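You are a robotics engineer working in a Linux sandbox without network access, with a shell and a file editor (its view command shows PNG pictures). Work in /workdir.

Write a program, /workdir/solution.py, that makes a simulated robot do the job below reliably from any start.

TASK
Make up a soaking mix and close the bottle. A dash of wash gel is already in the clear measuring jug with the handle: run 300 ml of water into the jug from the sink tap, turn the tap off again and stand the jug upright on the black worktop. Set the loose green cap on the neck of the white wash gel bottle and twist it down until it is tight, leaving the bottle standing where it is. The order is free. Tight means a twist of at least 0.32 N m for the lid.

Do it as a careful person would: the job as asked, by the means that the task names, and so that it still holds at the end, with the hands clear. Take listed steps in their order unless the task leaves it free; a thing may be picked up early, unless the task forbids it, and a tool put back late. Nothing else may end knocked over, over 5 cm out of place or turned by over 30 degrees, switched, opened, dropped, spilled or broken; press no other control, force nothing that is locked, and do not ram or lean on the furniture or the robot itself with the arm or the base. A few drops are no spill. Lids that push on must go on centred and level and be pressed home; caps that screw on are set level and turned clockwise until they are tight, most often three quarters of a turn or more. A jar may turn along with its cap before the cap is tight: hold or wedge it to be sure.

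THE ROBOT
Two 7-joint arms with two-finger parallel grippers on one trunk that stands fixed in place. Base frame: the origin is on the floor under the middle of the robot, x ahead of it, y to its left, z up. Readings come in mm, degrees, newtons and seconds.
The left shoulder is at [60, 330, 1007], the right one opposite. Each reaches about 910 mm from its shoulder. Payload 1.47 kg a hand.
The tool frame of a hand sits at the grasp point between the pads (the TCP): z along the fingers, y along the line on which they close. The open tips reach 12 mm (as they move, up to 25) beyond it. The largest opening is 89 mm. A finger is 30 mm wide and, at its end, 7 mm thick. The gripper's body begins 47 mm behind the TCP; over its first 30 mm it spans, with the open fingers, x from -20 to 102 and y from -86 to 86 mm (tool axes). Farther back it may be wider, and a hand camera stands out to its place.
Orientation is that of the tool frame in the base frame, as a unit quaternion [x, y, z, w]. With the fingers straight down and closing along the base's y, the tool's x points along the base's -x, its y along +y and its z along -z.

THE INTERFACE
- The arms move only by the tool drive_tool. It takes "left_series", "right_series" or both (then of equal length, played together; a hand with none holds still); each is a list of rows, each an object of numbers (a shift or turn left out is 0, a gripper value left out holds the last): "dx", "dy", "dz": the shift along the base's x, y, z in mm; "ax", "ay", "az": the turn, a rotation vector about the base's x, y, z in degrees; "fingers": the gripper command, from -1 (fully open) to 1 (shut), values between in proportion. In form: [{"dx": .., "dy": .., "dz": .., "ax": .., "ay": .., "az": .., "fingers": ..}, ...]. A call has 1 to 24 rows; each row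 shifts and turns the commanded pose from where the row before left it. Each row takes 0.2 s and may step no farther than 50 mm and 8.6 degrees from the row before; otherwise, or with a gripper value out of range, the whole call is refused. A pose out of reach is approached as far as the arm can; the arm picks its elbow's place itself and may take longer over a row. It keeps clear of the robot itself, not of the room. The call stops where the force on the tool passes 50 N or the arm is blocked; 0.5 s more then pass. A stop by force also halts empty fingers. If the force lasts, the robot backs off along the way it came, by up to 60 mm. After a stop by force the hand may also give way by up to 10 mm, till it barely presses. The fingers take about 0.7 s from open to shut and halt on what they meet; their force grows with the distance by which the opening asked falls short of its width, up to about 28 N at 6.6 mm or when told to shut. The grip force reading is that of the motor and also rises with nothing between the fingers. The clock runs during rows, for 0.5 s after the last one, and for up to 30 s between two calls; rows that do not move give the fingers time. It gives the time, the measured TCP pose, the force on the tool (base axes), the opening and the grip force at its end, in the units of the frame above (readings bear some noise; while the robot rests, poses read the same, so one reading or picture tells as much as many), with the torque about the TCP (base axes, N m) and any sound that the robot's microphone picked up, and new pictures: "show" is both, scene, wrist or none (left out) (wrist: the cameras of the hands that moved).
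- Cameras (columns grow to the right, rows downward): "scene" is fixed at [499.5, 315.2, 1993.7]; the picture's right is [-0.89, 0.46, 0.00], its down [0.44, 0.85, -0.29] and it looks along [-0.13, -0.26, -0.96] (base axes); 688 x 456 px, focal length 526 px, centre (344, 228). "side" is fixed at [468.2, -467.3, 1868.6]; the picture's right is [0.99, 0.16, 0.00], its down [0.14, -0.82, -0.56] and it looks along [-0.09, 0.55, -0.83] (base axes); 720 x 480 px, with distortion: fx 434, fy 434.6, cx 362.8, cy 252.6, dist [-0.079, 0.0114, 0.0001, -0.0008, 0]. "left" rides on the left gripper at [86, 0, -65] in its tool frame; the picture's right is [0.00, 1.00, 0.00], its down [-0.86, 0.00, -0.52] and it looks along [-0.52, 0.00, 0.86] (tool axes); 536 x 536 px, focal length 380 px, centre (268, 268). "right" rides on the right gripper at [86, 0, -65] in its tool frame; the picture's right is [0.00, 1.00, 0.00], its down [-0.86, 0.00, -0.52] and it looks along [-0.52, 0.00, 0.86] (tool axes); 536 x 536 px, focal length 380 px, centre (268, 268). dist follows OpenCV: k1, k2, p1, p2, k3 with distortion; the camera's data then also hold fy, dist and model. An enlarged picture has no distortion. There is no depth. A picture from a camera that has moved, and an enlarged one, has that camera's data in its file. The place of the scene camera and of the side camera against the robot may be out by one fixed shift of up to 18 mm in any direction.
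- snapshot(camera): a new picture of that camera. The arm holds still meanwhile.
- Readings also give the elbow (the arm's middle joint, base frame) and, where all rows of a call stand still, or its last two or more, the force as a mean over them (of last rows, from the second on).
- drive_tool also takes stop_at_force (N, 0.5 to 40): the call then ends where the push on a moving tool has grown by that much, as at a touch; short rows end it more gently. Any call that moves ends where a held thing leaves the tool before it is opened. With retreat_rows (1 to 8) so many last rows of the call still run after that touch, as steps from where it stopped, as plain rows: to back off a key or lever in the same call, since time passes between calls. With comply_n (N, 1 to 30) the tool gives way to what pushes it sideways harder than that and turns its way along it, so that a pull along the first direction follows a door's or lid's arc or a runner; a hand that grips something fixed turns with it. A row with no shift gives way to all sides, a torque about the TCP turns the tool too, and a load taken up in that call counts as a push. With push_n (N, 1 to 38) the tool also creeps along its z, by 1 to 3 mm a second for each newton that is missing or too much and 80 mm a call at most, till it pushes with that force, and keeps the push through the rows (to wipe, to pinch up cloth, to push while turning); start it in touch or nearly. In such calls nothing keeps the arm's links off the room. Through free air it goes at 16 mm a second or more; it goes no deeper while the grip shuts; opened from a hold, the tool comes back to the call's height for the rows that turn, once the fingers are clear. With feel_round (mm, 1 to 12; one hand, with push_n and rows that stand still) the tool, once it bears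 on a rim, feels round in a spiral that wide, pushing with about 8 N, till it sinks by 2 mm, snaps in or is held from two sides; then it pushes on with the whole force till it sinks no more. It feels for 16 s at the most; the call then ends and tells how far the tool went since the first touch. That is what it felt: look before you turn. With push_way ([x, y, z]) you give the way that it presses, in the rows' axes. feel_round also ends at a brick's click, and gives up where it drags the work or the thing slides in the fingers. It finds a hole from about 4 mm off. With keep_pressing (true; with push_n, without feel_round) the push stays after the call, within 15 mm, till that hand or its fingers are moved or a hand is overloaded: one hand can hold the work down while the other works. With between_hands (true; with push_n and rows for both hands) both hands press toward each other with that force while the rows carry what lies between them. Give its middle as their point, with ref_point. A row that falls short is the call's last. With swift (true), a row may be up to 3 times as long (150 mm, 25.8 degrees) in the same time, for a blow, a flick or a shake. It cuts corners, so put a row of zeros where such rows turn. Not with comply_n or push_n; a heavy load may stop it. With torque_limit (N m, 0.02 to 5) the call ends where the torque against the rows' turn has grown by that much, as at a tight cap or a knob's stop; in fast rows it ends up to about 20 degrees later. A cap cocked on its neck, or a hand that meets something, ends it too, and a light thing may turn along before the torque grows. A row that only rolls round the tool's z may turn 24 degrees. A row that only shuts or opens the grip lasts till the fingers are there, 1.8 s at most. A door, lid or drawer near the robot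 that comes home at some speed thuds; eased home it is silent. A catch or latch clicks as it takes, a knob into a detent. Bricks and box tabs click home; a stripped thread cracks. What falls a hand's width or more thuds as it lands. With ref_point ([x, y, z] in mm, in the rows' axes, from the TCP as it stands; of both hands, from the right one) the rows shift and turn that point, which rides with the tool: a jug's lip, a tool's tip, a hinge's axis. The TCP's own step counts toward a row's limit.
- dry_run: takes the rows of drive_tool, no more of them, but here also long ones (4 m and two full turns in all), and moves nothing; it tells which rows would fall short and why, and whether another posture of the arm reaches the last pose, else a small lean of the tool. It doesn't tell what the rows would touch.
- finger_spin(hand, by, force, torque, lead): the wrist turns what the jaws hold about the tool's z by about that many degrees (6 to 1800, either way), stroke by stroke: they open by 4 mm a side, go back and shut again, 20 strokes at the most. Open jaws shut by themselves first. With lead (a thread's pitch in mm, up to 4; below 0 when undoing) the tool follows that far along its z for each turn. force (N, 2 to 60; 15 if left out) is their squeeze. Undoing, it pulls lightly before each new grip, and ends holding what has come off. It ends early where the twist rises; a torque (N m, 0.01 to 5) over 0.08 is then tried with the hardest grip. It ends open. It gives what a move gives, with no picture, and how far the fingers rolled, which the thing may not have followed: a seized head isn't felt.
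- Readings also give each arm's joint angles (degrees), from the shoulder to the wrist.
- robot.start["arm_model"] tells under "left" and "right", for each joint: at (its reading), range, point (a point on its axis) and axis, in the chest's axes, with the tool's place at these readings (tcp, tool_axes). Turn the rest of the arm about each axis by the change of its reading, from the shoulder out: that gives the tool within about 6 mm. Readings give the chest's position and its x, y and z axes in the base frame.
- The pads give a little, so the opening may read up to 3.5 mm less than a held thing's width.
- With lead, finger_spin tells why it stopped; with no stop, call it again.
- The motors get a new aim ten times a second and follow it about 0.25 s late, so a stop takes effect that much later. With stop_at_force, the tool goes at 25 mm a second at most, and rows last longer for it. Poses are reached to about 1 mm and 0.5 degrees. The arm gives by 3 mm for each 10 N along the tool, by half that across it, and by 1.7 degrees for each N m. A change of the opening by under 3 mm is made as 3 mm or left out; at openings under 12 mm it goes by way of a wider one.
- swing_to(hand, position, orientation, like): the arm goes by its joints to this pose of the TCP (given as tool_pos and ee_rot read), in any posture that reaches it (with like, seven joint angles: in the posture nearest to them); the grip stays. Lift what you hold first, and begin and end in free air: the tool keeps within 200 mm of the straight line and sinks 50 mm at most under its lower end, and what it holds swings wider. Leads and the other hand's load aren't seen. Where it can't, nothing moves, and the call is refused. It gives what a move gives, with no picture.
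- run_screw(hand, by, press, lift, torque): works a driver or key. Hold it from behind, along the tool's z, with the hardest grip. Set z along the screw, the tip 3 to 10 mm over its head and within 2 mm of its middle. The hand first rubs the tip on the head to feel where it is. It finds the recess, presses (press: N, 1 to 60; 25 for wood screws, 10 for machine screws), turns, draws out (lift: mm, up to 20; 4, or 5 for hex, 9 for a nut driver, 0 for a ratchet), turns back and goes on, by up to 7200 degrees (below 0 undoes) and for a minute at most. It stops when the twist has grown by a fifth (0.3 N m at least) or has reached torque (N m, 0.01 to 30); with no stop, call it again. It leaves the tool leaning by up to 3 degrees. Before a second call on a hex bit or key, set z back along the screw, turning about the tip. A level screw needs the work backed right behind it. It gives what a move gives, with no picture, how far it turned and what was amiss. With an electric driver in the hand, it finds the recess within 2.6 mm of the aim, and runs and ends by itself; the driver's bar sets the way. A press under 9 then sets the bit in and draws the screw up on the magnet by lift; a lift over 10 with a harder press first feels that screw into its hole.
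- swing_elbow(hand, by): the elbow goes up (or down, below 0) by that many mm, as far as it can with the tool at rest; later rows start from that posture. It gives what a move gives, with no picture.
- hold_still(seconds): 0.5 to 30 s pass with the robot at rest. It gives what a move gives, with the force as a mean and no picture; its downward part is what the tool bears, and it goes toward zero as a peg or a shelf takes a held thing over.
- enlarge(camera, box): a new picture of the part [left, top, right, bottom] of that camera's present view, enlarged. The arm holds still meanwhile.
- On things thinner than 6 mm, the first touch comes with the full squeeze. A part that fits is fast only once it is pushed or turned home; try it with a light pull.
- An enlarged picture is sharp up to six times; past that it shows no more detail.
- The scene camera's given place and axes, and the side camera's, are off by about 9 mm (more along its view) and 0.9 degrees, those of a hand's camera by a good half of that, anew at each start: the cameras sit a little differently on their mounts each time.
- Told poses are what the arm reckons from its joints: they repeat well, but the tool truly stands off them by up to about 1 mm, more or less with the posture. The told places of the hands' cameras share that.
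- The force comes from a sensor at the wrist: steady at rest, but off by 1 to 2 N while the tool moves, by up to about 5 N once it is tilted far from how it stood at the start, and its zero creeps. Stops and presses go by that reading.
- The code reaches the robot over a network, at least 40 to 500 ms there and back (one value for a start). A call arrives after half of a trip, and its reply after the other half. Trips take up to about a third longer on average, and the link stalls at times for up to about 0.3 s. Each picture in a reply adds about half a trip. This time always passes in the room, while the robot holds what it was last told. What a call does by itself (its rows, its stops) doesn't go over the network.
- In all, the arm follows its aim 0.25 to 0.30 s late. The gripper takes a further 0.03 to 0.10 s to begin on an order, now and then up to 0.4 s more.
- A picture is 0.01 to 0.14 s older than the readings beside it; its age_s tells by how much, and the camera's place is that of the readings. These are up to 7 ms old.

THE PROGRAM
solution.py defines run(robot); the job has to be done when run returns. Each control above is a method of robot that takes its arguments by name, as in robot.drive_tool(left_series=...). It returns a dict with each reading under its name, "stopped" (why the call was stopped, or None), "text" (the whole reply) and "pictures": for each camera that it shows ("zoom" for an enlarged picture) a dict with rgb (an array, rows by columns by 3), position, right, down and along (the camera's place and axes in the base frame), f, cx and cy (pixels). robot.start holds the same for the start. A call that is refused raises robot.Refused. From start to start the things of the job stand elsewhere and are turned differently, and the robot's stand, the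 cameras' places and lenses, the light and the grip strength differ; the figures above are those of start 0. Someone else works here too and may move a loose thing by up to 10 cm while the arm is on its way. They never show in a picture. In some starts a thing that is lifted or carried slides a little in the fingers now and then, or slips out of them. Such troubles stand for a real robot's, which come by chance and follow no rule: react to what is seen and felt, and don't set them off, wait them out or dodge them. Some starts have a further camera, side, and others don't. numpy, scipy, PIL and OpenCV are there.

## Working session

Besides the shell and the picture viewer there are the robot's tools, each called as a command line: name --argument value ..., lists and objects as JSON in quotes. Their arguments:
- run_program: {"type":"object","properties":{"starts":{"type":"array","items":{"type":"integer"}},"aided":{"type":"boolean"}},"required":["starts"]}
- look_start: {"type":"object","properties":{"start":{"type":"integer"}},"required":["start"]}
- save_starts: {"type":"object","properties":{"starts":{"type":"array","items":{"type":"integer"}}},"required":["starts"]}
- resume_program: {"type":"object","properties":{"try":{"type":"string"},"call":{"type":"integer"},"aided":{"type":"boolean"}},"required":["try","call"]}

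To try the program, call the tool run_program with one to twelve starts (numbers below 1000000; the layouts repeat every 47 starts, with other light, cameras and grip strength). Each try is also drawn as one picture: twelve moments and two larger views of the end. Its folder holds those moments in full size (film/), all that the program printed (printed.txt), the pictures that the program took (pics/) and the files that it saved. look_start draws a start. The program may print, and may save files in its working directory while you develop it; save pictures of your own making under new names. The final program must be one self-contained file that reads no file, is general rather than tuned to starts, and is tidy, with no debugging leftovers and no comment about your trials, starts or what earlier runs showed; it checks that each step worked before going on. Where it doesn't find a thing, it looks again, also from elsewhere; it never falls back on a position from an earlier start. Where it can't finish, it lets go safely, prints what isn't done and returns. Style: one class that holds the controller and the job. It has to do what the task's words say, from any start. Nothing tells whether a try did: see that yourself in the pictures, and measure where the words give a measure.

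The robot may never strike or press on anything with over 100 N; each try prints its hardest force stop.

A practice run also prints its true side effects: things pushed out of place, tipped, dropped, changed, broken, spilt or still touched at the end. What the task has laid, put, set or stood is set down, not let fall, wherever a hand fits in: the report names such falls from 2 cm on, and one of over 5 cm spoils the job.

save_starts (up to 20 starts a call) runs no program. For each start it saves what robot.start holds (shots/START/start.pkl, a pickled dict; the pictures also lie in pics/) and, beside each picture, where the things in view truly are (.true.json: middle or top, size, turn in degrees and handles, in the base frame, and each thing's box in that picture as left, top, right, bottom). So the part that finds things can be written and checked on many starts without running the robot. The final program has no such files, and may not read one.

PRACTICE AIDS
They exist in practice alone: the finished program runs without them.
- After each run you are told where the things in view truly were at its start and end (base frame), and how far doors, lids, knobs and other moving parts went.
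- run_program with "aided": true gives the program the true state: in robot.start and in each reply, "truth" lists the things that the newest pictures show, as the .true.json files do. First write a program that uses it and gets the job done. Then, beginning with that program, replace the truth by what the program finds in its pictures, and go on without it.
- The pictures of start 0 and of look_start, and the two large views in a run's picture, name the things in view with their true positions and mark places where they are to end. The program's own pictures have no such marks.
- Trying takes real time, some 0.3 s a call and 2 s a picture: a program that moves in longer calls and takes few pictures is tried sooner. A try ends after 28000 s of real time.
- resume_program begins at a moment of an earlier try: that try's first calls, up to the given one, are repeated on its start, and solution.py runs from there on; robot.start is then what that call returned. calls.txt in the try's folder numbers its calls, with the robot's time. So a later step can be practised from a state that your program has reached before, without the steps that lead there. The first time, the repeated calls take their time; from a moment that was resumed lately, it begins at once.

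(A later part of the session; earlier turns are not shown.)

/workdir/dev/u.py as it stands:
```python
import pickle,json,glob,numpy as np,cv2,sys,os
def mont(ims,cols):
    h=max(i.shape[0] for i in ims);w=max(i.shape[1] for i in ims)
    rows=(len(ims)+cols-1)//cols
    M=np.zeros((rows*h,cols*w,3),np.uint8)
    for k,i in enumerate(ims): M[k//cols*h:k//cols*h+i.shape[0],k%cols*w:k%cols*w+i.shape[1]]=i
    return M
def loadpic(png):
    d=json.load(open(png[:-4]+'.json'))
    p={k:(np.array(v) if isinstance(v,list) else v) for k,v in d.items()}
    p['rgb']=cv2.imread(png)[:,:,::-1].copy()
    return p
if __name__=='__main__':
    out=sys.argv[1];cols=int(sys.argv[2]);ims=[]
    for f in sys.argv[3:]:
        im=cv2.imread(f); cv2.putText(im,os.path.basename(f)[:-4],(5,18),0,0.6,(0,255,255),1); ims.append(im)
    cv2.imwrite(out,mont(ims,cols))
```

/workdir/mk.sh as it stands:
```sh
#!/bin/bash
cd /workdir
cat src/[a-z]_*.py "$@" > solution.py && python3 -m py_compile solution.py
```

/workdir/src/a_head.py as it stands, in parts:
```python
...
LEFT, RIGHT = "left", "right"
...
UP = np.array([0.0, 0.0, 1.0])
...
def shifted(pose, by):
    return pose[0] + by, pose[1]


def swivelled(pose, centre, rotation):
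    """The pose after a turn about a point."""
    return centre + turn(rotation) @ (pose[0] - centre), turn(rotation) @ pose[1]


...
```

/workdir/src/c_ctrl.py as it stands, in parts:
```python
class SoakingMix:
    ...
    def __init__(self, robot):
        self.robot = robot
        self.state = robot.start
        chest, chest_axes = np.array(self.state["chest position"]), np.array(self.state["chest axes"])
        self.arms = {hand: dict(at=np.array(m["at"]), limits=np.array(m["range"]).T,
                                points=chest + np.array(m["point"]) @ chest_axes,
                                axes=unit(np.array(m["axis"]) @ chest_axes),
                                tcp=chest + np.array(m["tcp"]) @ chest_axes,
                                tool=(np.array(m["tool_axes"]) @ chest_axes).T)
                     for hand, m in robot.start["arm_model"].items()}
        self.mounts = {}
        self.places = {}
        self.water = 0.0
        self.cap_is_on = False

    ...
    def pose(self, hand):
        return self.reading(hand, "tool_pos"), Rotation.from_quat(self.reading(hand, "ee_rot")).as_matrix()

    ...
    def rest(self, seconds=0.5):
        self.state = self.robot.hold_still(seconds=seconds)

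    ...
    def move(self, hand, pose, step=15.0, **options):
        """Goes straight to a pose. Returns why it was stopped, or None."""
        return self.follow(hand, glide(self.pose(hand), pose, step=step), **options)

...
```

```bash
cd /workdir; cut -c1-210 runs/013_start2/log.txt
```

```text
   7.1 r n=27   [455.9, -254.2, 1323.7] F [0.7, 0.4, -0.7] T [-0.03, -0.02, -0.03] g 88.9 0.0 q [-1, -37, 8, 110, 2, 61, 9]  
   9.5 r n=1   [455.9, -254.2, 1323.6] F [1.2, 0.2, -0.9] T [-0.01, 0.02, -0.01] g 88.9 0.0 q [-1, -37, 8, 110, 2, 61, 9]  
  13.3 r n=5   [547.1, -376.5, 1316.0] F [1.9, 0.5, -0.7] T [-0.01, 0.09, 0.04] g 88.9 0.0 q [12, -21, -23, 100, 24, 60, -25]  
  15.7 r n=1   [546.4, -377.5, 1314.9] F [1.8, 0.5, -1.1] T [0.02, 0.04, 0.03] g 88.9 0.1 q [12, -22, -23, 101, 24, 59, -26]  
  18.6 l n=1  {'fingers': -1.0} [340.0, 194.4, 1250.1] F [0.1, 0.1, -0.1] T [0.0, 0.02, 0.01] g 88.9 0.0 q [54, -22, -18, 89, -7, 112, -145]  
  25.8 l n=27   [385.9, 381.1, 1317.9] F [0.7, 0.1, 0.4] T [-0.03, 0.12, -0.07] g 88.9 0.1 q [-3, -40, -5, 105, 0, 81, -8]  
  28.2 l n=1   [386.0, 381.7, 1317.4] F [0.7, 0.2, 0.1] T [-0.04, 0.1, -0.08] g 88.9 0.1 q [-3, -41, -5, 106, 0, 80, -7]  
  32.1 l n=5   [551.1, 392.3, 1285.1] F [0.8, 0.1, 0.1] T [-0.03, 0.09, -0.06] g 88.9 0.0 q [-1, -18, -6, 98, 2, 62, -8]  
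  34.5 l n=1   [550.7, 391.8, 1285.8] F [0.7, 0.2, 0.2] T [-0.04, 0.12, -0.07] g 88.9 0.2 q [-1, -17, -6, 97, 2, 64, -8]  
  38.9 l n=8   [553.7, 137.4, 1286.1] F [0.6, 0.7, 0.3] T [-0.1, 0.1, -0.15] g 88.9 0.0 q [9, -12, 10, 93, 4, 61, -1]  
  41.3 l n=1   [553.3, 136.7, 1286.0] F [0.8, 0.8, 0.2] T [-0.12, 0.12, -0.17] g 88.9 0.0 q [9, -12, 10, 93, 4, 61, -1]  
  45.3 l n=5   [387.7, 118.0, 1317.3] F [0.9, 0.6, -0.1] T [-0.1, 0.12, -0.15] g 88.9 0.0 q [12, -33, 14, 101, 6, 75, 7]  
  47.9 l n=1   [388.5, 118.2, 1317.3] F [0.6, 0.7, 0.2] T [-0.1, 0.09, -0.12] g 88.9 0.1 q [12, -33, 14, 101, 6, 75, 7]  
{'tap': array([ 791., -226.,    0.]), 'jug': array([ 540.51924722,  116.5740572 , -168.        ]), 'bottle': array([578., 263.,   0.]), 'cap': array([570., 350.,   0.]), 'cup': array([750., 255.,   0.])}
>> straddle_lever
  51.0 r n=1  {'fingers': -0.39639639639639634} [546.2, -377.8, 1315.2] F [1.6, 0.8, -1.1] T [-0.02, 0.03, -0.01] g 62.0 0.0 q [12, -22, -23, 100, 24, 60, -26]  
  53.9 r n=9   [687.4, -337.8, 1037.1] F [1.9, 0.6, -1.5] T [0.14, 0.0, 0.15] g 62.0 0.1 q [10, 20, -32, 102, 82, 72, -40]  
  56.4 r n=1   [686.9, -337.6, 1038.6] F [1.8, 0.8, -1.6] T [0.14, -0.02, 0.15] g 62.0 0.1 q [9, 20, -32, 101, 82, 73, -40]  
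  61.6 r n=15 {'stop_at_force': 6.0}  [721.4, -284.6, 1008.0] F [1.6, 1.0, -1.8] T [0.14, -0.04, 0.11] g 62.0 0.0 q [12, 26, -28, 98, 86, 67, -40]  
  64.0 r n=1   [722.3, -285.2, 1008.4] F [1.5, 1.1, -1.7] T [0.13, -0.05, 0.09] g 62.0 0.0 q [12, 26, -28, 98, 86, 67, -40]  
<< straddle_lever None cpu 0.0 water 0.0
>> plan_jug
<< plan_jug (np.float64(-78.35229739989904), np.float64(11.64770260010095), 40, np.float64(-60.0)) cpu 0.1 water 0.0
  66.9 l n=1  {'fingers': 0.2567567567567567} [388.3, 118.0, 1317.2] F [1.0, 0.6, 0.2] T [-0.09, 0.15, -0.14] g 32.8 0.0 q [12, -33, 14, 101, 6, 75, 7]  
  69.6 l n=8   [548.3, 67.0, 1110.1] F [1.0, 0.1, 0.6] T [-0.05, 0.17, -0.04] g 32.8 0.1 q [-12, -6, 49, 110, -34, 53, 64]  
  72.0 l n=1   [548.7, 67.8, 1110.5] F [0.8, -0.1, 0.5] T [-0.03, 0.15, -0.03] g 32.8 0.1 q [-12, -6, 48, 110, -34, 52, 63]  
  77.6 l n=14 {'stop_at_force': 6.0}  [548.5, 67.6, 1043.9] F [0.6, -0.1, 0.3] T [-0.01, 0.1, -0.03] g 32.8 0.0 q [-12, -3, 49, 118, -42, 46, 73]  
  80.0 l n=1   [548.3, 67.3, 1045.1] F [0.7, -0.3, 0.5] T [0.0, 0.13, -0.02] g 32.8 0.1 q [-12, -3, 50, 117, -42, 47, 73]  
  82.8 l n=1  {'fingers': 1.0} [548.5, 67.8, 1045.0] F [0.9, 0.1, 0.6] T [-0.03, 0.13, -0.03] g 8.8 21.2 q [-12, -3, 49, 118, -42, 46, 73]  
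  84.1 l n=2   [548.9, 67.3, 1069.9] F [0.6, -0.1, -0.7] T [-0.08, 0.11, -0.05] g 8.8 20.7 q [-12, -4, 49, 114, -39, 49, 69]  
  88.1 l n=9   [449.1, -190.9, 1070.5] F [1.3, 0.7, -0.9] T [-0.13, 0.24, -0.2] g 8.8 21.3 q [3, 14, 55, 106, -36, 30, 29]  
  90.6 l n=1   [449.0, -190.1, 1069.7] F [1.0, 1.0, -1.0] T [-0.15, 0.19, -0.2] g 8.8 21.1 q [2, 14, 56, 106, -35, 29, 28]  
  94.4 l n=8   [522.9, -272.5, 1069.9] F [1.0, 1.0, -0.9] T [-0.16, 0.2, -0.19] g 8.8 20.9 q [24, 38, 44, 73, -47, 43, 28]  
>> run_water
  98.6 r n=1  {'fingers': 1.0} [722.2, -285.4, 1007.7] F [1.7, 1.0, -1.9] T [-0.21, 0.11, 0.02] g 33.2 20.4 q [12, 26, -28, 98, 86, 66, -40]  
 102.8 r n=2   [723.6, -285.2, 1013.8] F [1.8, 0.3, -6.3] T [0.0, 0.19, 0.12] g 32.8 20.8 q [12, 26, -29, 95, 82, 68, -32]  
 107.8 r n=1   [724.0, -285.3, 1015.8] F [0.8, 0.7, -5.7] T [-0.12, 0.16, 0.09] g 32.8 21.0 q [14, 28, -32, 93, 82, 70, -30]  
 112.9 r n=1   [725.3, -285.2, 1018.6] F [-1.1, 0.9, -5.4] T [-0.14, 0.37, 0.06] g 32.8 20.4 q [14, 28, -32, 92, 80, 71, -26]  
 118.0 r n=1   [726.0, -285.3, 1020.6] F [-1.3, 1.7, -4.5] T [-0.11, 0.23, 0.13] g 32.8 20.7 q [13, 29, -32, 90, 79, 72, -23]  
 124.4 r n=1   [725.0, -285.2, 1018.9] F [0.5, 1.2, -5.2] T [-0.13, 0.31, 0.15] g 32.8 20.4 q [14, 28, -32, 92, 80, 71, -26]  
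 128.6 r n=3   [721.5, -285.0, 1007.0] F [0.2, 2.6, -2.6] T [-0.21, 0.46, 0.0] g 32.8 20.8 q [14, 25, -30, 99, 88, 66, -42]  
 134.9 r n=1   [721.7, -285.3, 1008.5] F [0.6, 2.2, -2.7] T [-0.16, 0.01, 0.08] g 32.8 20.7 q [14, 25, -30, 99, 87, 66, -40]  
<< run_water None cpu 0.1 water 305.8
 136.5 r n=1  {'fingers': -0.39639639639639634} [721.9, -285.9, 1009.2] F [1.4, 1.0, -1.8] T [0.13, -0.06, 0.09] g 62.5 0.0 q [13, 26, -30, 99, 87, 67, -40]  
 138.4 r n=5   [686.5, -337.8, 1039.7] F [1.9, 0.5, -1.6] T [0.17, -0.03, 0.16] g 62.5 0.1 q [10, 20, -32, 102, 82, 72, -40]  
 142.4 r n=9   [547.4, -376.8, 1314.0] F [1.7, 1.2, -1.3] T [-0.03, 0.0, -0.03] g 62.5 0.0 q [14, -22, -24, 100, 23, 60, -25]  
 145.7 r n=1   [546.1, -377.1, 1315.2] F [1.6, 0.5, -0.8] T [0.0, 0.06, 0.03] g 62.5 0.0 q [14, -22, -24, 100, 23, 60, -25]  
 150.3 l n=8   [449.6, -190.3, 1072.5] F [1.1, 0.9, -4.0] T [-0.24, 0.32, -0.2] g 8.8 20.6 q [3, 13, 55, 106, -36, 30, 30]  
>> stand_jug
 161.3 l n=33   [776.4, 445.4, 1074.5] F [0.7, -0.1, -3.8] T [-0.25, 0.15, -0.03] g 6.4 20.4 q [-19, 23, 12, 87, -14, 31, 8]  
 163.7 l n=1   [776.8, 445.4, 1075.0] F [0.9, 0.0, -3.7] T [-0.26, 0.18, -0.04] g 6.4 20.8 q [-19, 23, 12, 87, -14, 31, 8]  
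 168.7 l n=24 {'stop_at_force': 3.0}  [776.9, 445.2, 1058.9] F [1.0, -0.4, -1.4] T [-0.2, 0.24, -0.04] g 6.4 20.1 q [-19, 24, 12, 89, -15, 29, 8]  STOP stopped in row 14 (left hand): the force on the tool chang
 172.3 l n=1  {'fingers': 0.2567567567567567} [776.9, 445.3, 1057.9] F [0.9, 0.0, 0.7] T [-0.03, 0.19, -0.02] g 33.2 0.2 q [-19, 23, 12, 89, -15, 28, 8]  
 174.2 l n=5   [776.7, 445.0, 1122.5] F [1.0, -0.1, 0.7] T [-0.01, 0.19, -0.03] g 33.2 0.1 q [-19, 22, 13, 80, -12, 38, 6]  
<< stand_jug None cpu 0.3 water 305.8
 177.0 l n=1  {'fingers': -1.0} [776.5, 445.0, 1122.7] F [1.1, -0.2, 0.9] T [0.0, 0.22, -0.02] g 88.9 0.1 q [-19, 22, 13, 80, -12, 38, 6]  
 180.5 l n=13   [387.0, 382.2, 1317.5] F [1.3, 0.4, 0.6] T [-0.07, 0.23, -0.08] g 88.9 0.1 q [-21, -40, 3, 105, 11, 81, -16]  
 182.9 l n=1   [385.9, 382.6, 1317.6] F [0.9, 0.1, 0.8] T [-0.03, 0.18, -0.05] g 88.9 0.0 q [-21, -40, 3, 105, 11, 82, -17]  
 186.7 l n=5   [550.7, 391.1, 1287.6] F [0.6, 0.1, 1.0] T [-0.04, 0.17, -0.07] g 88.9 0.1 q [-20, -18, 8, 97, 9, 64, -13]  
 189.2 l n=1   [551.1, 392.0, 1286.4] F [0.8, 0.2, 0.7] T [-0.03, 0.17, -0.08] g 88.9 0.1 q [-20, -18, 8, 97, 9, 64, -13]  
 193.5 l n=8   [553.5, 137.2, 1285.2] F [1.5, 1.0, 0.5] T [-0.11, 0.22, -0.2] g 88.9 0.1 q [-11, -14, 27, 93, 10, 61, -4]  
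 195.9 l n=1   [553.1, 137.2, 1285.7] F [1.2, 0.5, 0.5] T [-0.04, 0.2, -0.14] g 88.9 0.1 q [-11, -14, 26, 93, 11, 61, -5]  
 199.7 l n=5   [388.2, 117.7, 1317.0] F [1.3, 0.6, 0.6] T [-0.05, 0.23, -0.15] g 88.9 0.0 q [-5, -36, 22, 101, 17, 77, -1]  
 202.1 l n=1   [388.7, 117.5, 1317.3] F [1.4, 0.3, 0.6] T [-0.02, 0.23, -0.12] g 88.9 0.1 q [-5, -36, 22, 101, 16, 77, -1]  
{'tap': array([ 791., -226.,    0.]), 'bottle': array([578., 263.,   0.]), 'cap': array([570., 350.,   0.]), 'cup': array([750., 255.,   0.]), 'jug': array([ 783.83601534,  496.68112555, -173.        ])}
>> plan_cap
<< plan_cap (45, np.float64(-42.74140227399863), (42.641330690113136, 100)) cpu 0.3 water 305.8
>> take_cap
 205.6 l n=1  {'fingers': -0.3063063063063063} [388.5, 117.5, 1317.4] F [1.2, 0.4, 0.6] T [-0.04, 0.2, -0.12] g 57.6 0.1 q [-7, -36, 22, 100, 17, 78, -2]  
 209.2 l n=13   [530.4, 386.5, 993.3] F [1.6, 0.4, 0.6] T [-0.03, 0.23, -0.21] g 57.6 0.3 q [15, -14, -33, 137, 49, 43, -95]  
 211.6 l n=1   [530.4, 386.5, 993.5] F [1.3, 0.6, 0.5] T [-0.05, 0.19, -0.2] g 57.6 0.0 q [15, -14, -33, 136, 49, 44, -95]  
 217.0 l n=13 {'stop_at_force': 6.0}  [561.8, 358.1, 950.2] F [1.1, 0.6, 0.1] T [-0.07, 0.17, -0.19] g 57.6 0.1 q [19, -4, -33, 135, 62, 39, -104]  
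 219.4 l n=1   [562.0, 357.2, 951.2] F [1.4, 0.8, 0.4] T [-0.07, 0.19, -0.23] g 57.6 0.1 q [19, -5, -32, 135, 62, 39, -104]  
 222.8 l n=1  {'fingers': 1.0} [561.8, 357.3, 951.0] F [1.4, 0.9, 0.5] T [-0.07, 0.21, -0.25] g 37.2 21.3 q [19, -5, -32, 135, 62, 39, -104]  
 224.5 l n=4   [530.4, 386.5, 992.5] F [1.4, 0.8, 0.5] T [-0.08, 0.2, -0.23] g 37.2 20.7 q [15, -14, -33, 137, 49, 42, -95]  
<< take_cap None cpu 0.1 water 305.8
 230.7 l n=20   [543.9, 232.1, 1184.6] F [0.6, -1.0, 0.7] T [0.05, 0.15, 0.06] g 37.2 20.6 q [-45, -28, 57, 110, -15, 60, 61]  
 233.2 l n=1   [543.9, 231.2, 1183.5] F [0.5, -0.6, 0.9] T [0.0, 0.14, 0.03] g 37.2 20.6 q [-46, -28, 58, 109, -15, 61, 62]  
>> hold_bottle
 238.8 r n=1  {'fingers': -1.0} [546.3, -377.2, 1315.0] F [1.2, 0.9, -0.7] T [-0.04, 0.03, -0.03] g 88.4 0.0 q [14, -22, -24, 100, 23, 60, -25]  
 243.7 r n=19   [571.7, 191.0, 1032.1] F [1.2, 1.2, -2.7] T [0.42, -0.04, 0.17] g 88.4 0.1 q [55, 34, -28, 97, 124, 71, -129]  
 246.1 r n=1   [571.9, 190.8, 1032.1] F [0.7, 1.3, -2.7] T [0.42, -0.05, 0.09] g 88.4 0.0 q [55, 34, -28, 97, 124, 71, -129]  
 251.6 r n=14 {'stop_at_force': 6.0}  [577.2, 260.3, 1032.0] F [0.9, 1.1, -2.4] T [0.35, -0.05, 0.13] g 88.4 0.0 q [56, 42, -25, 84, 127, 63, -126]  
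 254.0 r n=1   [577.3, 260.3, 1032.3] F [0.7, 0.9, -2.7] T [0.41, -0.04, 0.09] g 88.4 0.0 q [56, 42, -25, 83, 127, 64, -125]  
 256.7 r n=1  {'fingers': -0.7117117117117118} [577.3, 260.2, 1032.2] F [0.7, 0.9, -2.7] T [0.41, -0.04, 0.1] g 76.3 0.0 q [56, 42, -25, 83, 127, 64, -125]  
 257.9 r n=1  {'fingers': -0.5765765765765767} [577.3, 260.2, 1032.2] F [0.8, 0.8, -2.7] T [0.4, -0.05, 0.11] g 70.4 0.0 q [56, 42, -25, 83, 127, 64, -125]  
 259.8 r n=1  {'fingers': 1.0} [577.7, 260.0, 1032.4] F [1.6, 0.8, -0.3] T [0.4, -0.02, 0.11] g 65.1 20.4 q [56, 42, -25, 83, 127, 64, -125]  
<< hold_bottle True cpu 2.8 water 305.8
>> set_cap_on
 260.9 l n=1   [544.0, 232.1, 1183.3] F [0.4, -0.9, 0.7] T [0.04, 0.13, 0.04] g 37.2 20.7 q [-45, -28, 57, 110, -15, 60, 61]  
foot [-14.12303078   0.12022284  28.89127114] [-13.76776695   0.          29.65103608]
 264.2 l n=3   [569.7, 254.7, 1168.5] F [0.4, -0.9, 0.8] T [0.02, 0.12, 0.05] g 37.2 20.5 q [-50, -25, 60, 110, -17, 56, 61]  
 266.7 l n=1   [569.4, 255.9, 1153.9] F [0.2, -1.0, 0.4] T [0.07, 0.09, 0.05] g 37.2 21.1 q [-51, -25, 61, 112, -18, 54, 63]  
 269.1 l n=1   [570.2, 255.2, 1154.3] F [0.4, -1.0, 1.0] T [0.02, 0.14, 0.05] g 37.2 21.0 q [-51, -25, 61, 112, -18, 55, 62]  
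 272.8 l n=16 {'stop_at_force': 2.5}  [570.5, 255.3, 1148.7] F [0.7, -0.8, 1.6] T [0.02, 0.15, 0.05] g 37.2 20.3 q [-51, -25, 61, 113, -18, 54, 63]  STOP stopped in row 7 (left hand): the force on the tool chan
 276.0 l n=5   [569.3, 255.4, 1168.8] F [0.5, -0.7, 1.1] T [0.0, 0.16, 0.04] g 37.2 20.9 q [-50, -25, 60, 110, -17, 56, 62]  
 278.8 l n=3   [543.8, 232.1, 1183.4] F [0.6, -0.8, 0.7] T [0.04, 0.14, 0.06] g 37.2 20.7 q [-46, -28, 58, 109, -15, 60, 61]  
foot [-13.78930332   0.03975575  29.20468342] [-13.76776695   0.          29.65103608]
 282.3 l n=3   [568.8, 256.8, 1168.9] F [0.3, -0.9, 1.0] T [0.01, 0.14, 0.04] g 37.2 20.9 q [-50, -25, 59, 110, -18, 56, 62]  
 284.9 l n=2   [569.4, 255.9, 1153.6] F [0.3, -0.6, 1.0] T [-0.02, 0.15, 0.02] g 37.2 21.6 q [-50, -25, 60, 112, -18, 54, 63]  
 287.3 l n=1   [569.4, 255.8, 1153.8] F [0.5, -1.0, 0.9] T [0.03, 0.14, 0.06] g 37.2 21.2 q [-50, -25, 60, 112, -18, 55, 63]  
 292.5 l n=16 {'stop_at_force': 2.5}  [569.8, 255.8, 1139.2] F [0.7, -0.7, 1.6] T [0.04, 0.14, 0.06] g 37.2 21.1 q [-50, -25, 60, 114, -18, 52, 64]  STOP stopped in row 15 (left hand): the force on the tool cha
<< set_cap_on [-13.76776695   0.          29.65103608] cpu 0.1 water 305.8
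>> screw_down
 299.3 l n=23 {'push_n': 5.0, 'torque_limit': 0.09}  [571.8, 272.3, 1138.4] F [0.3, 0.7, 4.9] T [-0.13, 0.06, -0.18] g 37.2 21.3 q [18, -11, -24, 113, 41, 61, -79]  
 301.0 l n=1  {'fingers': -0.1711711711711712} [571.8, 272.1, 1138.3] F [0.9, 1.1, 0.5] T [-0.07, 0.13, -0.19] g 52.4 0.1 q [18, -11, -24, 113, 41, 61, -79]  
 304.5 l n=13   [570.5, 255.9, 1134.9] F [0.6, -0.6, 0.6] T [0.01, 0.14, 0.05] g 52.4 0.1 q [-46, -22, 58, 115, -22, 53, 67]  
 306.6 l n=1  {'fingers': 1.0} [570.4, 256.2, 1134.9] F [0.3, -0.5, 1.0] T [0.01, 0.17, 0.06] g 37.2 21.1 q [-46, -22, 58, 115, -22, 53, 67]  
 312.1 l n=23 {'push_n': 5.0, 'torque_limit': 0.09}  [572.6, 271.5, 1133.9] F [0.1, 1.1, 4.4] T [-0.15, 0.26, -0.22] g 37.2 21.4 q [22, -11, -28, 113, 41, 60, -79]  
 314.0 l n=1  {'fingers': -0.1711711711711712} [572.5, 271.4, 1133.9] F [1.2, 1.0, 0.2] T [-0.1, 0.16, -0.2] g 51.7 0.1 q [22, -11, -28, 113, 41, 60, -79]  
 317.4 l n=13   [570.8, 256.4, 1130.7] F [0.4, -0.8, 1.1] T [0.01, 0.14, 0.04] g 51.7 0.2 q [-42, -20, 56, 116, -26, 53, 70]  
 319.3 l n=1  {'fingers': 1.0} [570.6, 256.3, 1130.7] F [0.3, -0.6, 1.2] T [0.01, 0.16, 0.05] g 37.6 20.9 q [-42, -20, 56, 115, -26, 53, 70]  
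 322.9 l n=23 {'push_n': 5.0, 'torque_limit': 0.09}  [568.2, 265.8, 1130.0] F [-0.2, 0.6, 1.1] T [-0.23, 0.21, -0.53] g 37.6 21.0 q [5, -22, 1, 133, 12, 25, -15]  STOP stopped in row 15 (left hand): the torque 
 324.2 l n=2   [568.3, 265.9, 1130.0] F [1.4, 0.4, 0.7] T [-0.06, 0.22, 0.21] g 37.6 20.9 q [7, -22, -1, 132, 14, 26, -18]  
 325.6 l n=2   [568.6, 266.5, 1130.0] F [1.2, -0.1, 0.6] T [-0.07, 0.24, 0.26] g 37.6 21.0 q [10, -22, -4, 132, 16, 27, -23]  
 326.9 l n=2   [569.1, 267.2, 1129.8] F [1.0, -0.7, 1.2] T [-0.04, 0.21, 0.3] g 37.6 21.1 q [12, -22, -6, 131, 19, 28, -28]  
 328.2 l n=2   [569.5, 267.7, 1129.9] F [1.2, -0.2, 0.4] T [0.19, 0.07, 0.34] g 37.6 21.3 q [14, -22, -9, 131, 21, 29, -33]  
 329.5 l n=2   [569.8, 267.4, 1130.0] F [1.0, 0.2, 0.6] T [-0.04, 0.11, 0.4] g 37.6 20.6 q [16, -21, -11, 130, 23, 30, -38]  
 330.8 l n=2   [569.9, 267.7, 1130.0] F [0.2, -0.9, 0.9] T [-0.05, 0.18, 0.24] g 37.6 21.2 q [18, -21, -14, 129, 26, 32, -43]  
 332.1 l n=2   [569.9, 268.8, 1129.7] F [1.1, 0.7, 0.5] T [0.04, 0.17, 0.14] g 37.6 20.8 q [20, -20, -16, 128, 28, 35, -48]  
 333.4 l n=2   [571.0, 269.2, 1130.1] F [1.5, 0.6, 0.8] T [-0.05, 0.09, 0.35] g 37.6 20.5 q [21, -20, -18, 126, 29, 37, -52]  
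 334.7 l n=2   [571.1, 269.2, 1130.1] F [1.3, 1.5, 0.4] T [0.0, 0.17, 0.41] g 37.6 21.5 q [22, -19, -20, 125, 31, 40, -56]  
 336.0 l n=2   [571.4, 269.7, 1130.0] F [0.9, 1.5, 0.4] T [-0.04, 0.12, 0.44] g 37.6 21.3 q [23, -18, -22, 124, 33, 42, -60]  
 337.3 l n=2   [571.5, 269.7, 1130.1] F [3.2, 1.2, 0.4] T [-0.01, 0.08, 0.27] g 37.6 20.9 q [24, -17, -24, 122, 34, 45, -64]  
 338.6 l n=2   [572.0, 270.3, 1130.0] F [1.4, 0.5, 0.9] T [-0.08, 0.13, 0.33] g 37.2 20.4 q [25, -16, -26, 120, 36, 48, -68]  
 340.7 l n=2   [571.7, 270.8, 1130.0] F [2.5, 0.2, 0.4] T [-0.06, 0.11, 0.26] g 37.2 20.3 q [25, -15, -28, 119, 37, 51, -71]  
 342.0 l n=2   [571.8, 271.6, 1130.0] F [3.0, 1.4, 0.3] T [0.0, 0.15, 0.28] g 37.2 20.1 q [26, -14, -29, 117, 38, 55, -75]  
 343.2 l n=2   [572.2, 271.8, 1130.1] F [2.4, 1.5, 0.2] T [-0.11, 0.08, 0.42] g 37.2 19.8 q [26, -12, -31, 115, 39, 58, -78]  
 344.5 l n=2   [572.7, 272.3, 1130.1] F [1.3, 1.4, 0.3] T [-0.09, 0.09, 0.48] g 37.2 19.8 q [26, -10, -32, 113, 41, 61, -81]  
 346.6 l n=1  {'fingers': -0.1711711711711712} [573.1, 272.0, 1130.2] F [1.3, 1.2, 0.6] T [-0.07, 0.19, -0.22] g 52.4 0.0 q [26, -10, -33, 112, 41, 62, -82]  
 350.1 l n=13   [570.5, 256.5, 1130.1] F [0.6, -0.6, 0.8] T [0.0, 0.14, 0.04] g 52.4 0.0 q [-39, -19, 53, 116, -27, 52, 70]  
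 352.0 l n=1  {'fingers': 1.0} [570.2, 256.4, 1129.8] F [0.1, -0.5, 1.2] T [0.03, 0.15, 0.07] g 37.6 21.2 q [-39, -19, 53, 116, -27, 52, 70]  
 353.1 l n=23 {'push_n': 5.0, 'torque_limit': 0.09}  [569.8, 256.3, 1129.7] F [-0.6, -1.6, 1.6] T [-0.06, 0.12, -0.24] g 37.6 20.7 q [-38, -20, 52, 117, -27, 51, 69]  STOP stopped in row 2 (left hand): the torq
 354.4 l n=2   [569.6, 257.2, 1129.7] F [1.2, -1.4, 0.8] T [0.0, 0.1, 0.4] g 37.6 20.3 q [-37, -20, 50, 118, -26, 50, 67]  
 355.7 l n=2   [569.3, 258.2, 1130.0] F [3.0, -1.0, 1.3] T [0.06, 0.14, 0.63] g 37.6 20.6 q [-35, -21, 48, 120, -24, 47, 63]  
 357.0 l n=1  {'fingers': -0.1711711711711712} [569.4, 256.8, 1129.7] F [0.5, -0.7, 0.9] T [0.01, 0.15, 0.04] g 51.7 0.0 q [-35, -21, 47, 120, -24, 46, 62]  
<< screw_down 0.5785400000000002 cpu 0.2 water 305.8
```

```bash
cd /workdir; ls runs/013_start2/film runs/013_start2/pics/*.png | xargs -n1 basename | tr '\n' ' '; grep -n "" runs/013_start2/calls.txt | sed -n '70,100p' | cut -c1-150
```

```text
000_left.png 000_right.png 000_scene.png 000_side.png 008_right.png 014_right.png 023_left.png 029_left.png 035_left.png 041_left.png 060_left.png 139_left.png 145_left.png 150_left.png 156_left.png 163_left.png 176_left.png 183_left.png 194_left.png 209_left.png film: 00_0s.png 01_24s.png 02_41s.png 03_67s.png 04_88s.png 05_108s.png 06_135s.png 07_161s.png 08_201s.png 09_252s.png 10_299s.png 11_357s.png 70:70 110.5 s hold_still
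71:71 111.8 s hold_still
72:72 112.9 s drive_tool
73:73 114.2 s hold_still
74:74 115.6 s hold_still
75:75 116.9 s hold_still
76:76 118.0 s drive_tool
77:77 119.3 s hold_still
78:78 120.7 s hold_still
79:79 122.0 s hold_still
80:80 123.3 s hold_still
81:81 124.4 s drive_tool
82:82 125.8 s hold_still
83:83 127.1 s hold_still
84:84 128.6 s drive_tool
85:85 130.9 s hold_still
86:86 133.8 s hold_still
87:87 134.9 s drive_tool
88:88 136.5 s drive_tool
89:89 138.4 s drive_tool
90:90 139.7 s hold_still
91:91 142.4 s drive_tool
92:92 143.8 s hold_still
93:93 145.7 s drive_tool
94:94 147.0 s hold_still
95:95 150.3 s drive_tool
96:96 151.7 s hold_still
97:97 157.8 s drive_tool
98:98 161.3 s drive_tool
99:99 162.6 s hold_still
100:100 163.7 s drive_tool
```

View /workdir/runs/013_start2/film.png

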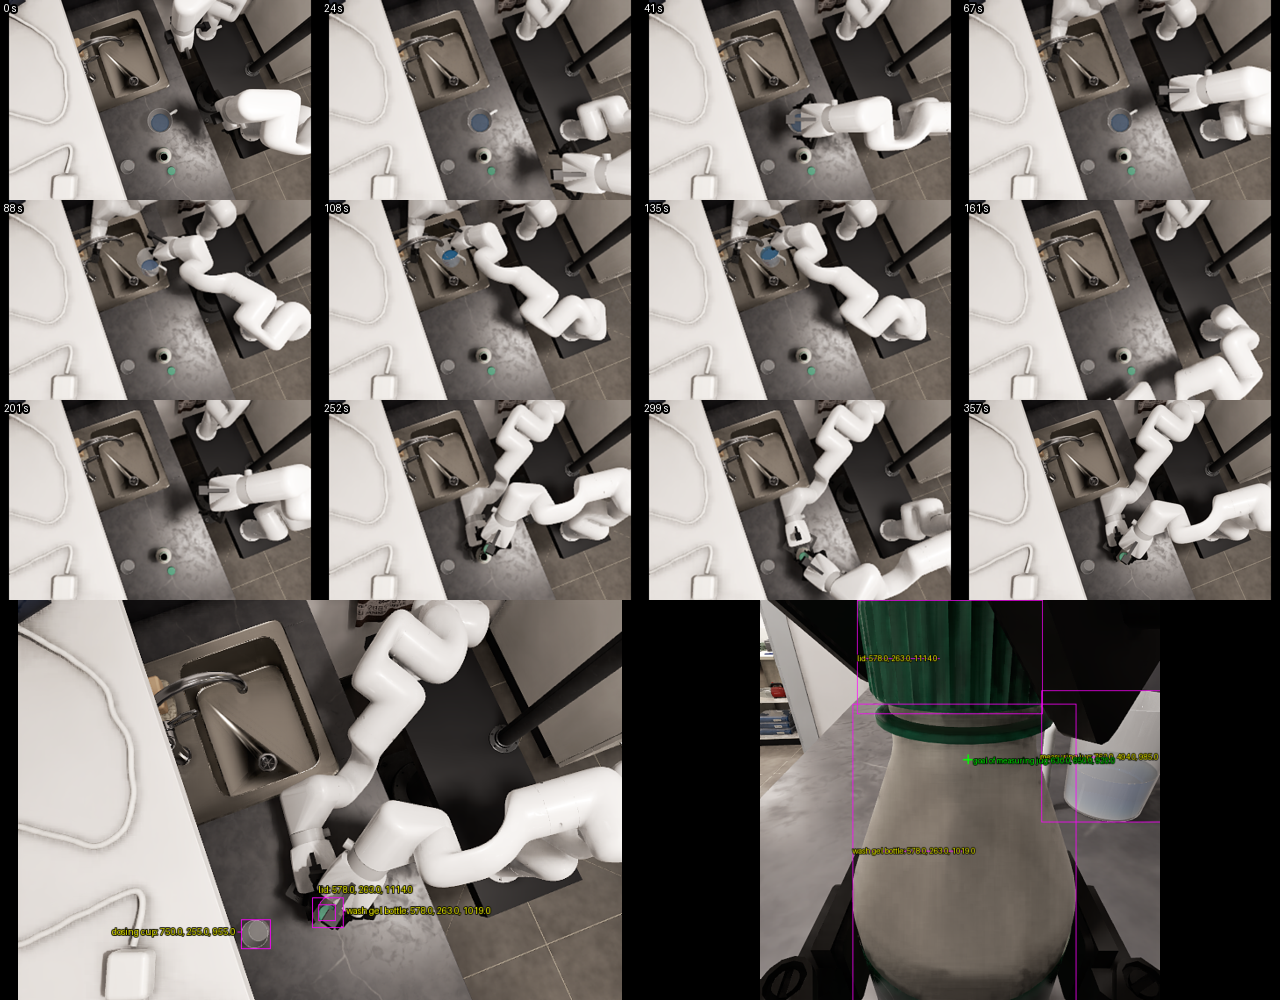

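```bash
cd /workdir; cat >> dev/aid.py <<'E'
def resumed(robot,cls=Aided):
    if 'arm_model' not in robot.start:
        robot.start['arm_model']=MODEL
        robot.start.setdefault('chest position',[0.1,0,1007.1]);robot.start.setdefault('chest axes',np.eye(3))
    return cls(robot)
E
python3 - <<'E'
import pickle
st=pickle.load(open('/workdir/shots/2/start.pkl','rb'))
open('/workdir/dev/aid.py','a').write('MODEL='+repr(st['arm_model'])+'\n')
E
cat > /tmp/t.py <<'E'
def run(robot):
    print(list(robot.start))
    j=resumed(robot)
    j.rest()
    def tr():
        j.state['truth']=robot.snapshot(camera='left')['truth'];j.tr('jug')
    tr()
    p=j.pose(LEFT)
    j.move(LEFT,shifted(p,200*UP),35);tr()
    j.move(LEFT,shifted(j.pose(LEFT),np.array([100,300,0])),35);tr()
    j.move(LEFT,swivelled(j.pose(LEFT),j.pose(LEFT)[0],UP*55),35);tr()
    j.move(LEFT,shifted(j.pose(LEFT),np.array([100,300,0])),35);tr()
    j.move(LEFT,shifted(j.pose(LEFT),np.array([0,0,-190])),35);tr()
E
./mk.sh dev/aid.py /tmp/t.py
```

```text
(no output)
```

resume_program --try "013_start2" --call 96 --aided true

```text
start 2: the program ran to its end; ended at 177 s after 17 calls; force stops 0; side effects: measuring jug is still touched; picture: runs/014_start2/film.png
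truly, at the start (base frame, mm): measuring jug middle [519.0, 112.0, 985.0], turned -168.0 degrees; black worktop top [630.0, 650.0, 920.0], turned -90.0 degrees; wash gel bottle middle [578.0, 263.0, 1019.0], turned 19.0 degrees; lid middle [570.0, 350.0, 928.0], turned -90.0 degrees
truly, at the end (base frame, mm): measuring jug middle [633.0, 459.0, 1008.0], turned -173.0 degrees; black worktop top [630.0, 650.0, 920.0], turned -90.0 degrees; wash gel bottle middle [578.0, 263.0, 1019.0], turned 19.0 degrees; lid middle [570.0, 350.0, 928.0], turned -90.0 degrees; dosing cup middle [750.0, 255.0, 955.0], turned -90.0 degrees; sink tap middle [774.0, -283.0, 997.0], turned to 1.3 degrees (shut 0.0, open 50.0); laundry soap bar middle [805.0, -385.0, 969.0], turned -95.0 degrees
truly, parts that move: sink tap turns from 0 (shut) to 50 (open) degrees: -0 at the start, -0 to 11 on the way, 1.3 at the end; tumble dryer start key slides from 0 (shut) to 3 (open) mm: -0 at the start, -0 to -0 on the way, -0 at the end; tumble dryer buzzer key slides from 0 (shut) to 3 (open) mm: -0 at the start, -0 to -0 on the way, -0 at the end; tumble dryer time key slides from 0 (shut) to 3 (open) mm: -0 at the start, -0 to -0 on the way, -0 at the end; tumble dryer level key slides from 0 (shut) to 3 (open) mm: -0 at the start, -0 to -0 on the way, -0 at the end; tumble dryer delay key slides from 0 (shut) to 3 (open) mm: -0 at the start, -0 to -0 on the way, -0 at the end
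['stopped', 'text', 'time', 'left_tool_pos', 'left_ee_rot', 'left_wrist_force', 'left_mean force', 'left_wrist_torque', 'left_finger_gap', 'left_grasp_force', 'left_joint angles', 'left_elbow', 'right_tool_pos', 'right_ee_rot', 'right_wrist_force', 'right_mean force', 'right_wrist_torque', 'right_finger_gap', 'right_grasp_force', 'right_joint angles', 'right_elbow', 'chest position', 'chest axes', 'truth', 'pictures', 'arm_model']
```

```bash
cd /workdir; cut -c1-210 runs/014_start2/log.txt;  python3 dev/u.py /tmp/m.png 3 $(ls runs/014_start2/pics/*_left.png | tail -6)
```

```text
    TRUE [('measuring jug', [475.0, -144.0, 1013.0], 130.0, 0)]
 156.4 l n=6   [448.9, -190.1, 1271.7] F [1.3, 1.0, -4.0] T [-0.24, 0.34, -0.22] g 8.4 21.2 q [12, 17, 57, 70, -30, 63, 18]  
    TRUE [('measuring jug', [475.0, -146.0, 1209.0], 132.0, 1)]
 161.3 l n=10   [548.9, 110.4, 1271.7] F [1.2, 1.0, -3.9] T [-0.24, 0.33, -0.2] g 7.7 20.9 q [-18, -13, 30, 94, 29, 63, -42]  
    TRUE [('measuring jug', [577.0, 154.0, 1205.0], 132.0, 2)]
 165.8 l n=8   [549.1, 110.1, 1270.6] F [0.3, -0.6, -3.4] T [-0.23, 0.21, -0.01] g 7.7 20.9 q [-47, -22, 63, 90, 0, 64, 26]  
    TRUE [('measuring jug', [530.0, 158.0, 1204.0], -173.0, 2)]
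 170.5 l n=10   [648.8, 410.5, 1271.9] F [0.8, -0.4, -3.1] T [-0.24, 0.23, -0.02] g 6.4 20.7 q [-47, -2, 38, 86, -1, 55, -2]  
    TRUE [('measuring jug', [633.0, 460.0, 1198.0], -173.0, 3)]
 175.2 l n=6   [649.1, 410.3, 1081.1] F [0.9, 0.0, -3.8] T [-0.26, 0.17, -0.04] g 6.4 20.8 q [-44, -4, 36, 120, 0, 24, -2]  
    TRUE [('measuring jug', [633.0, 459.0, 1008.0], -173.0, 3)]
```

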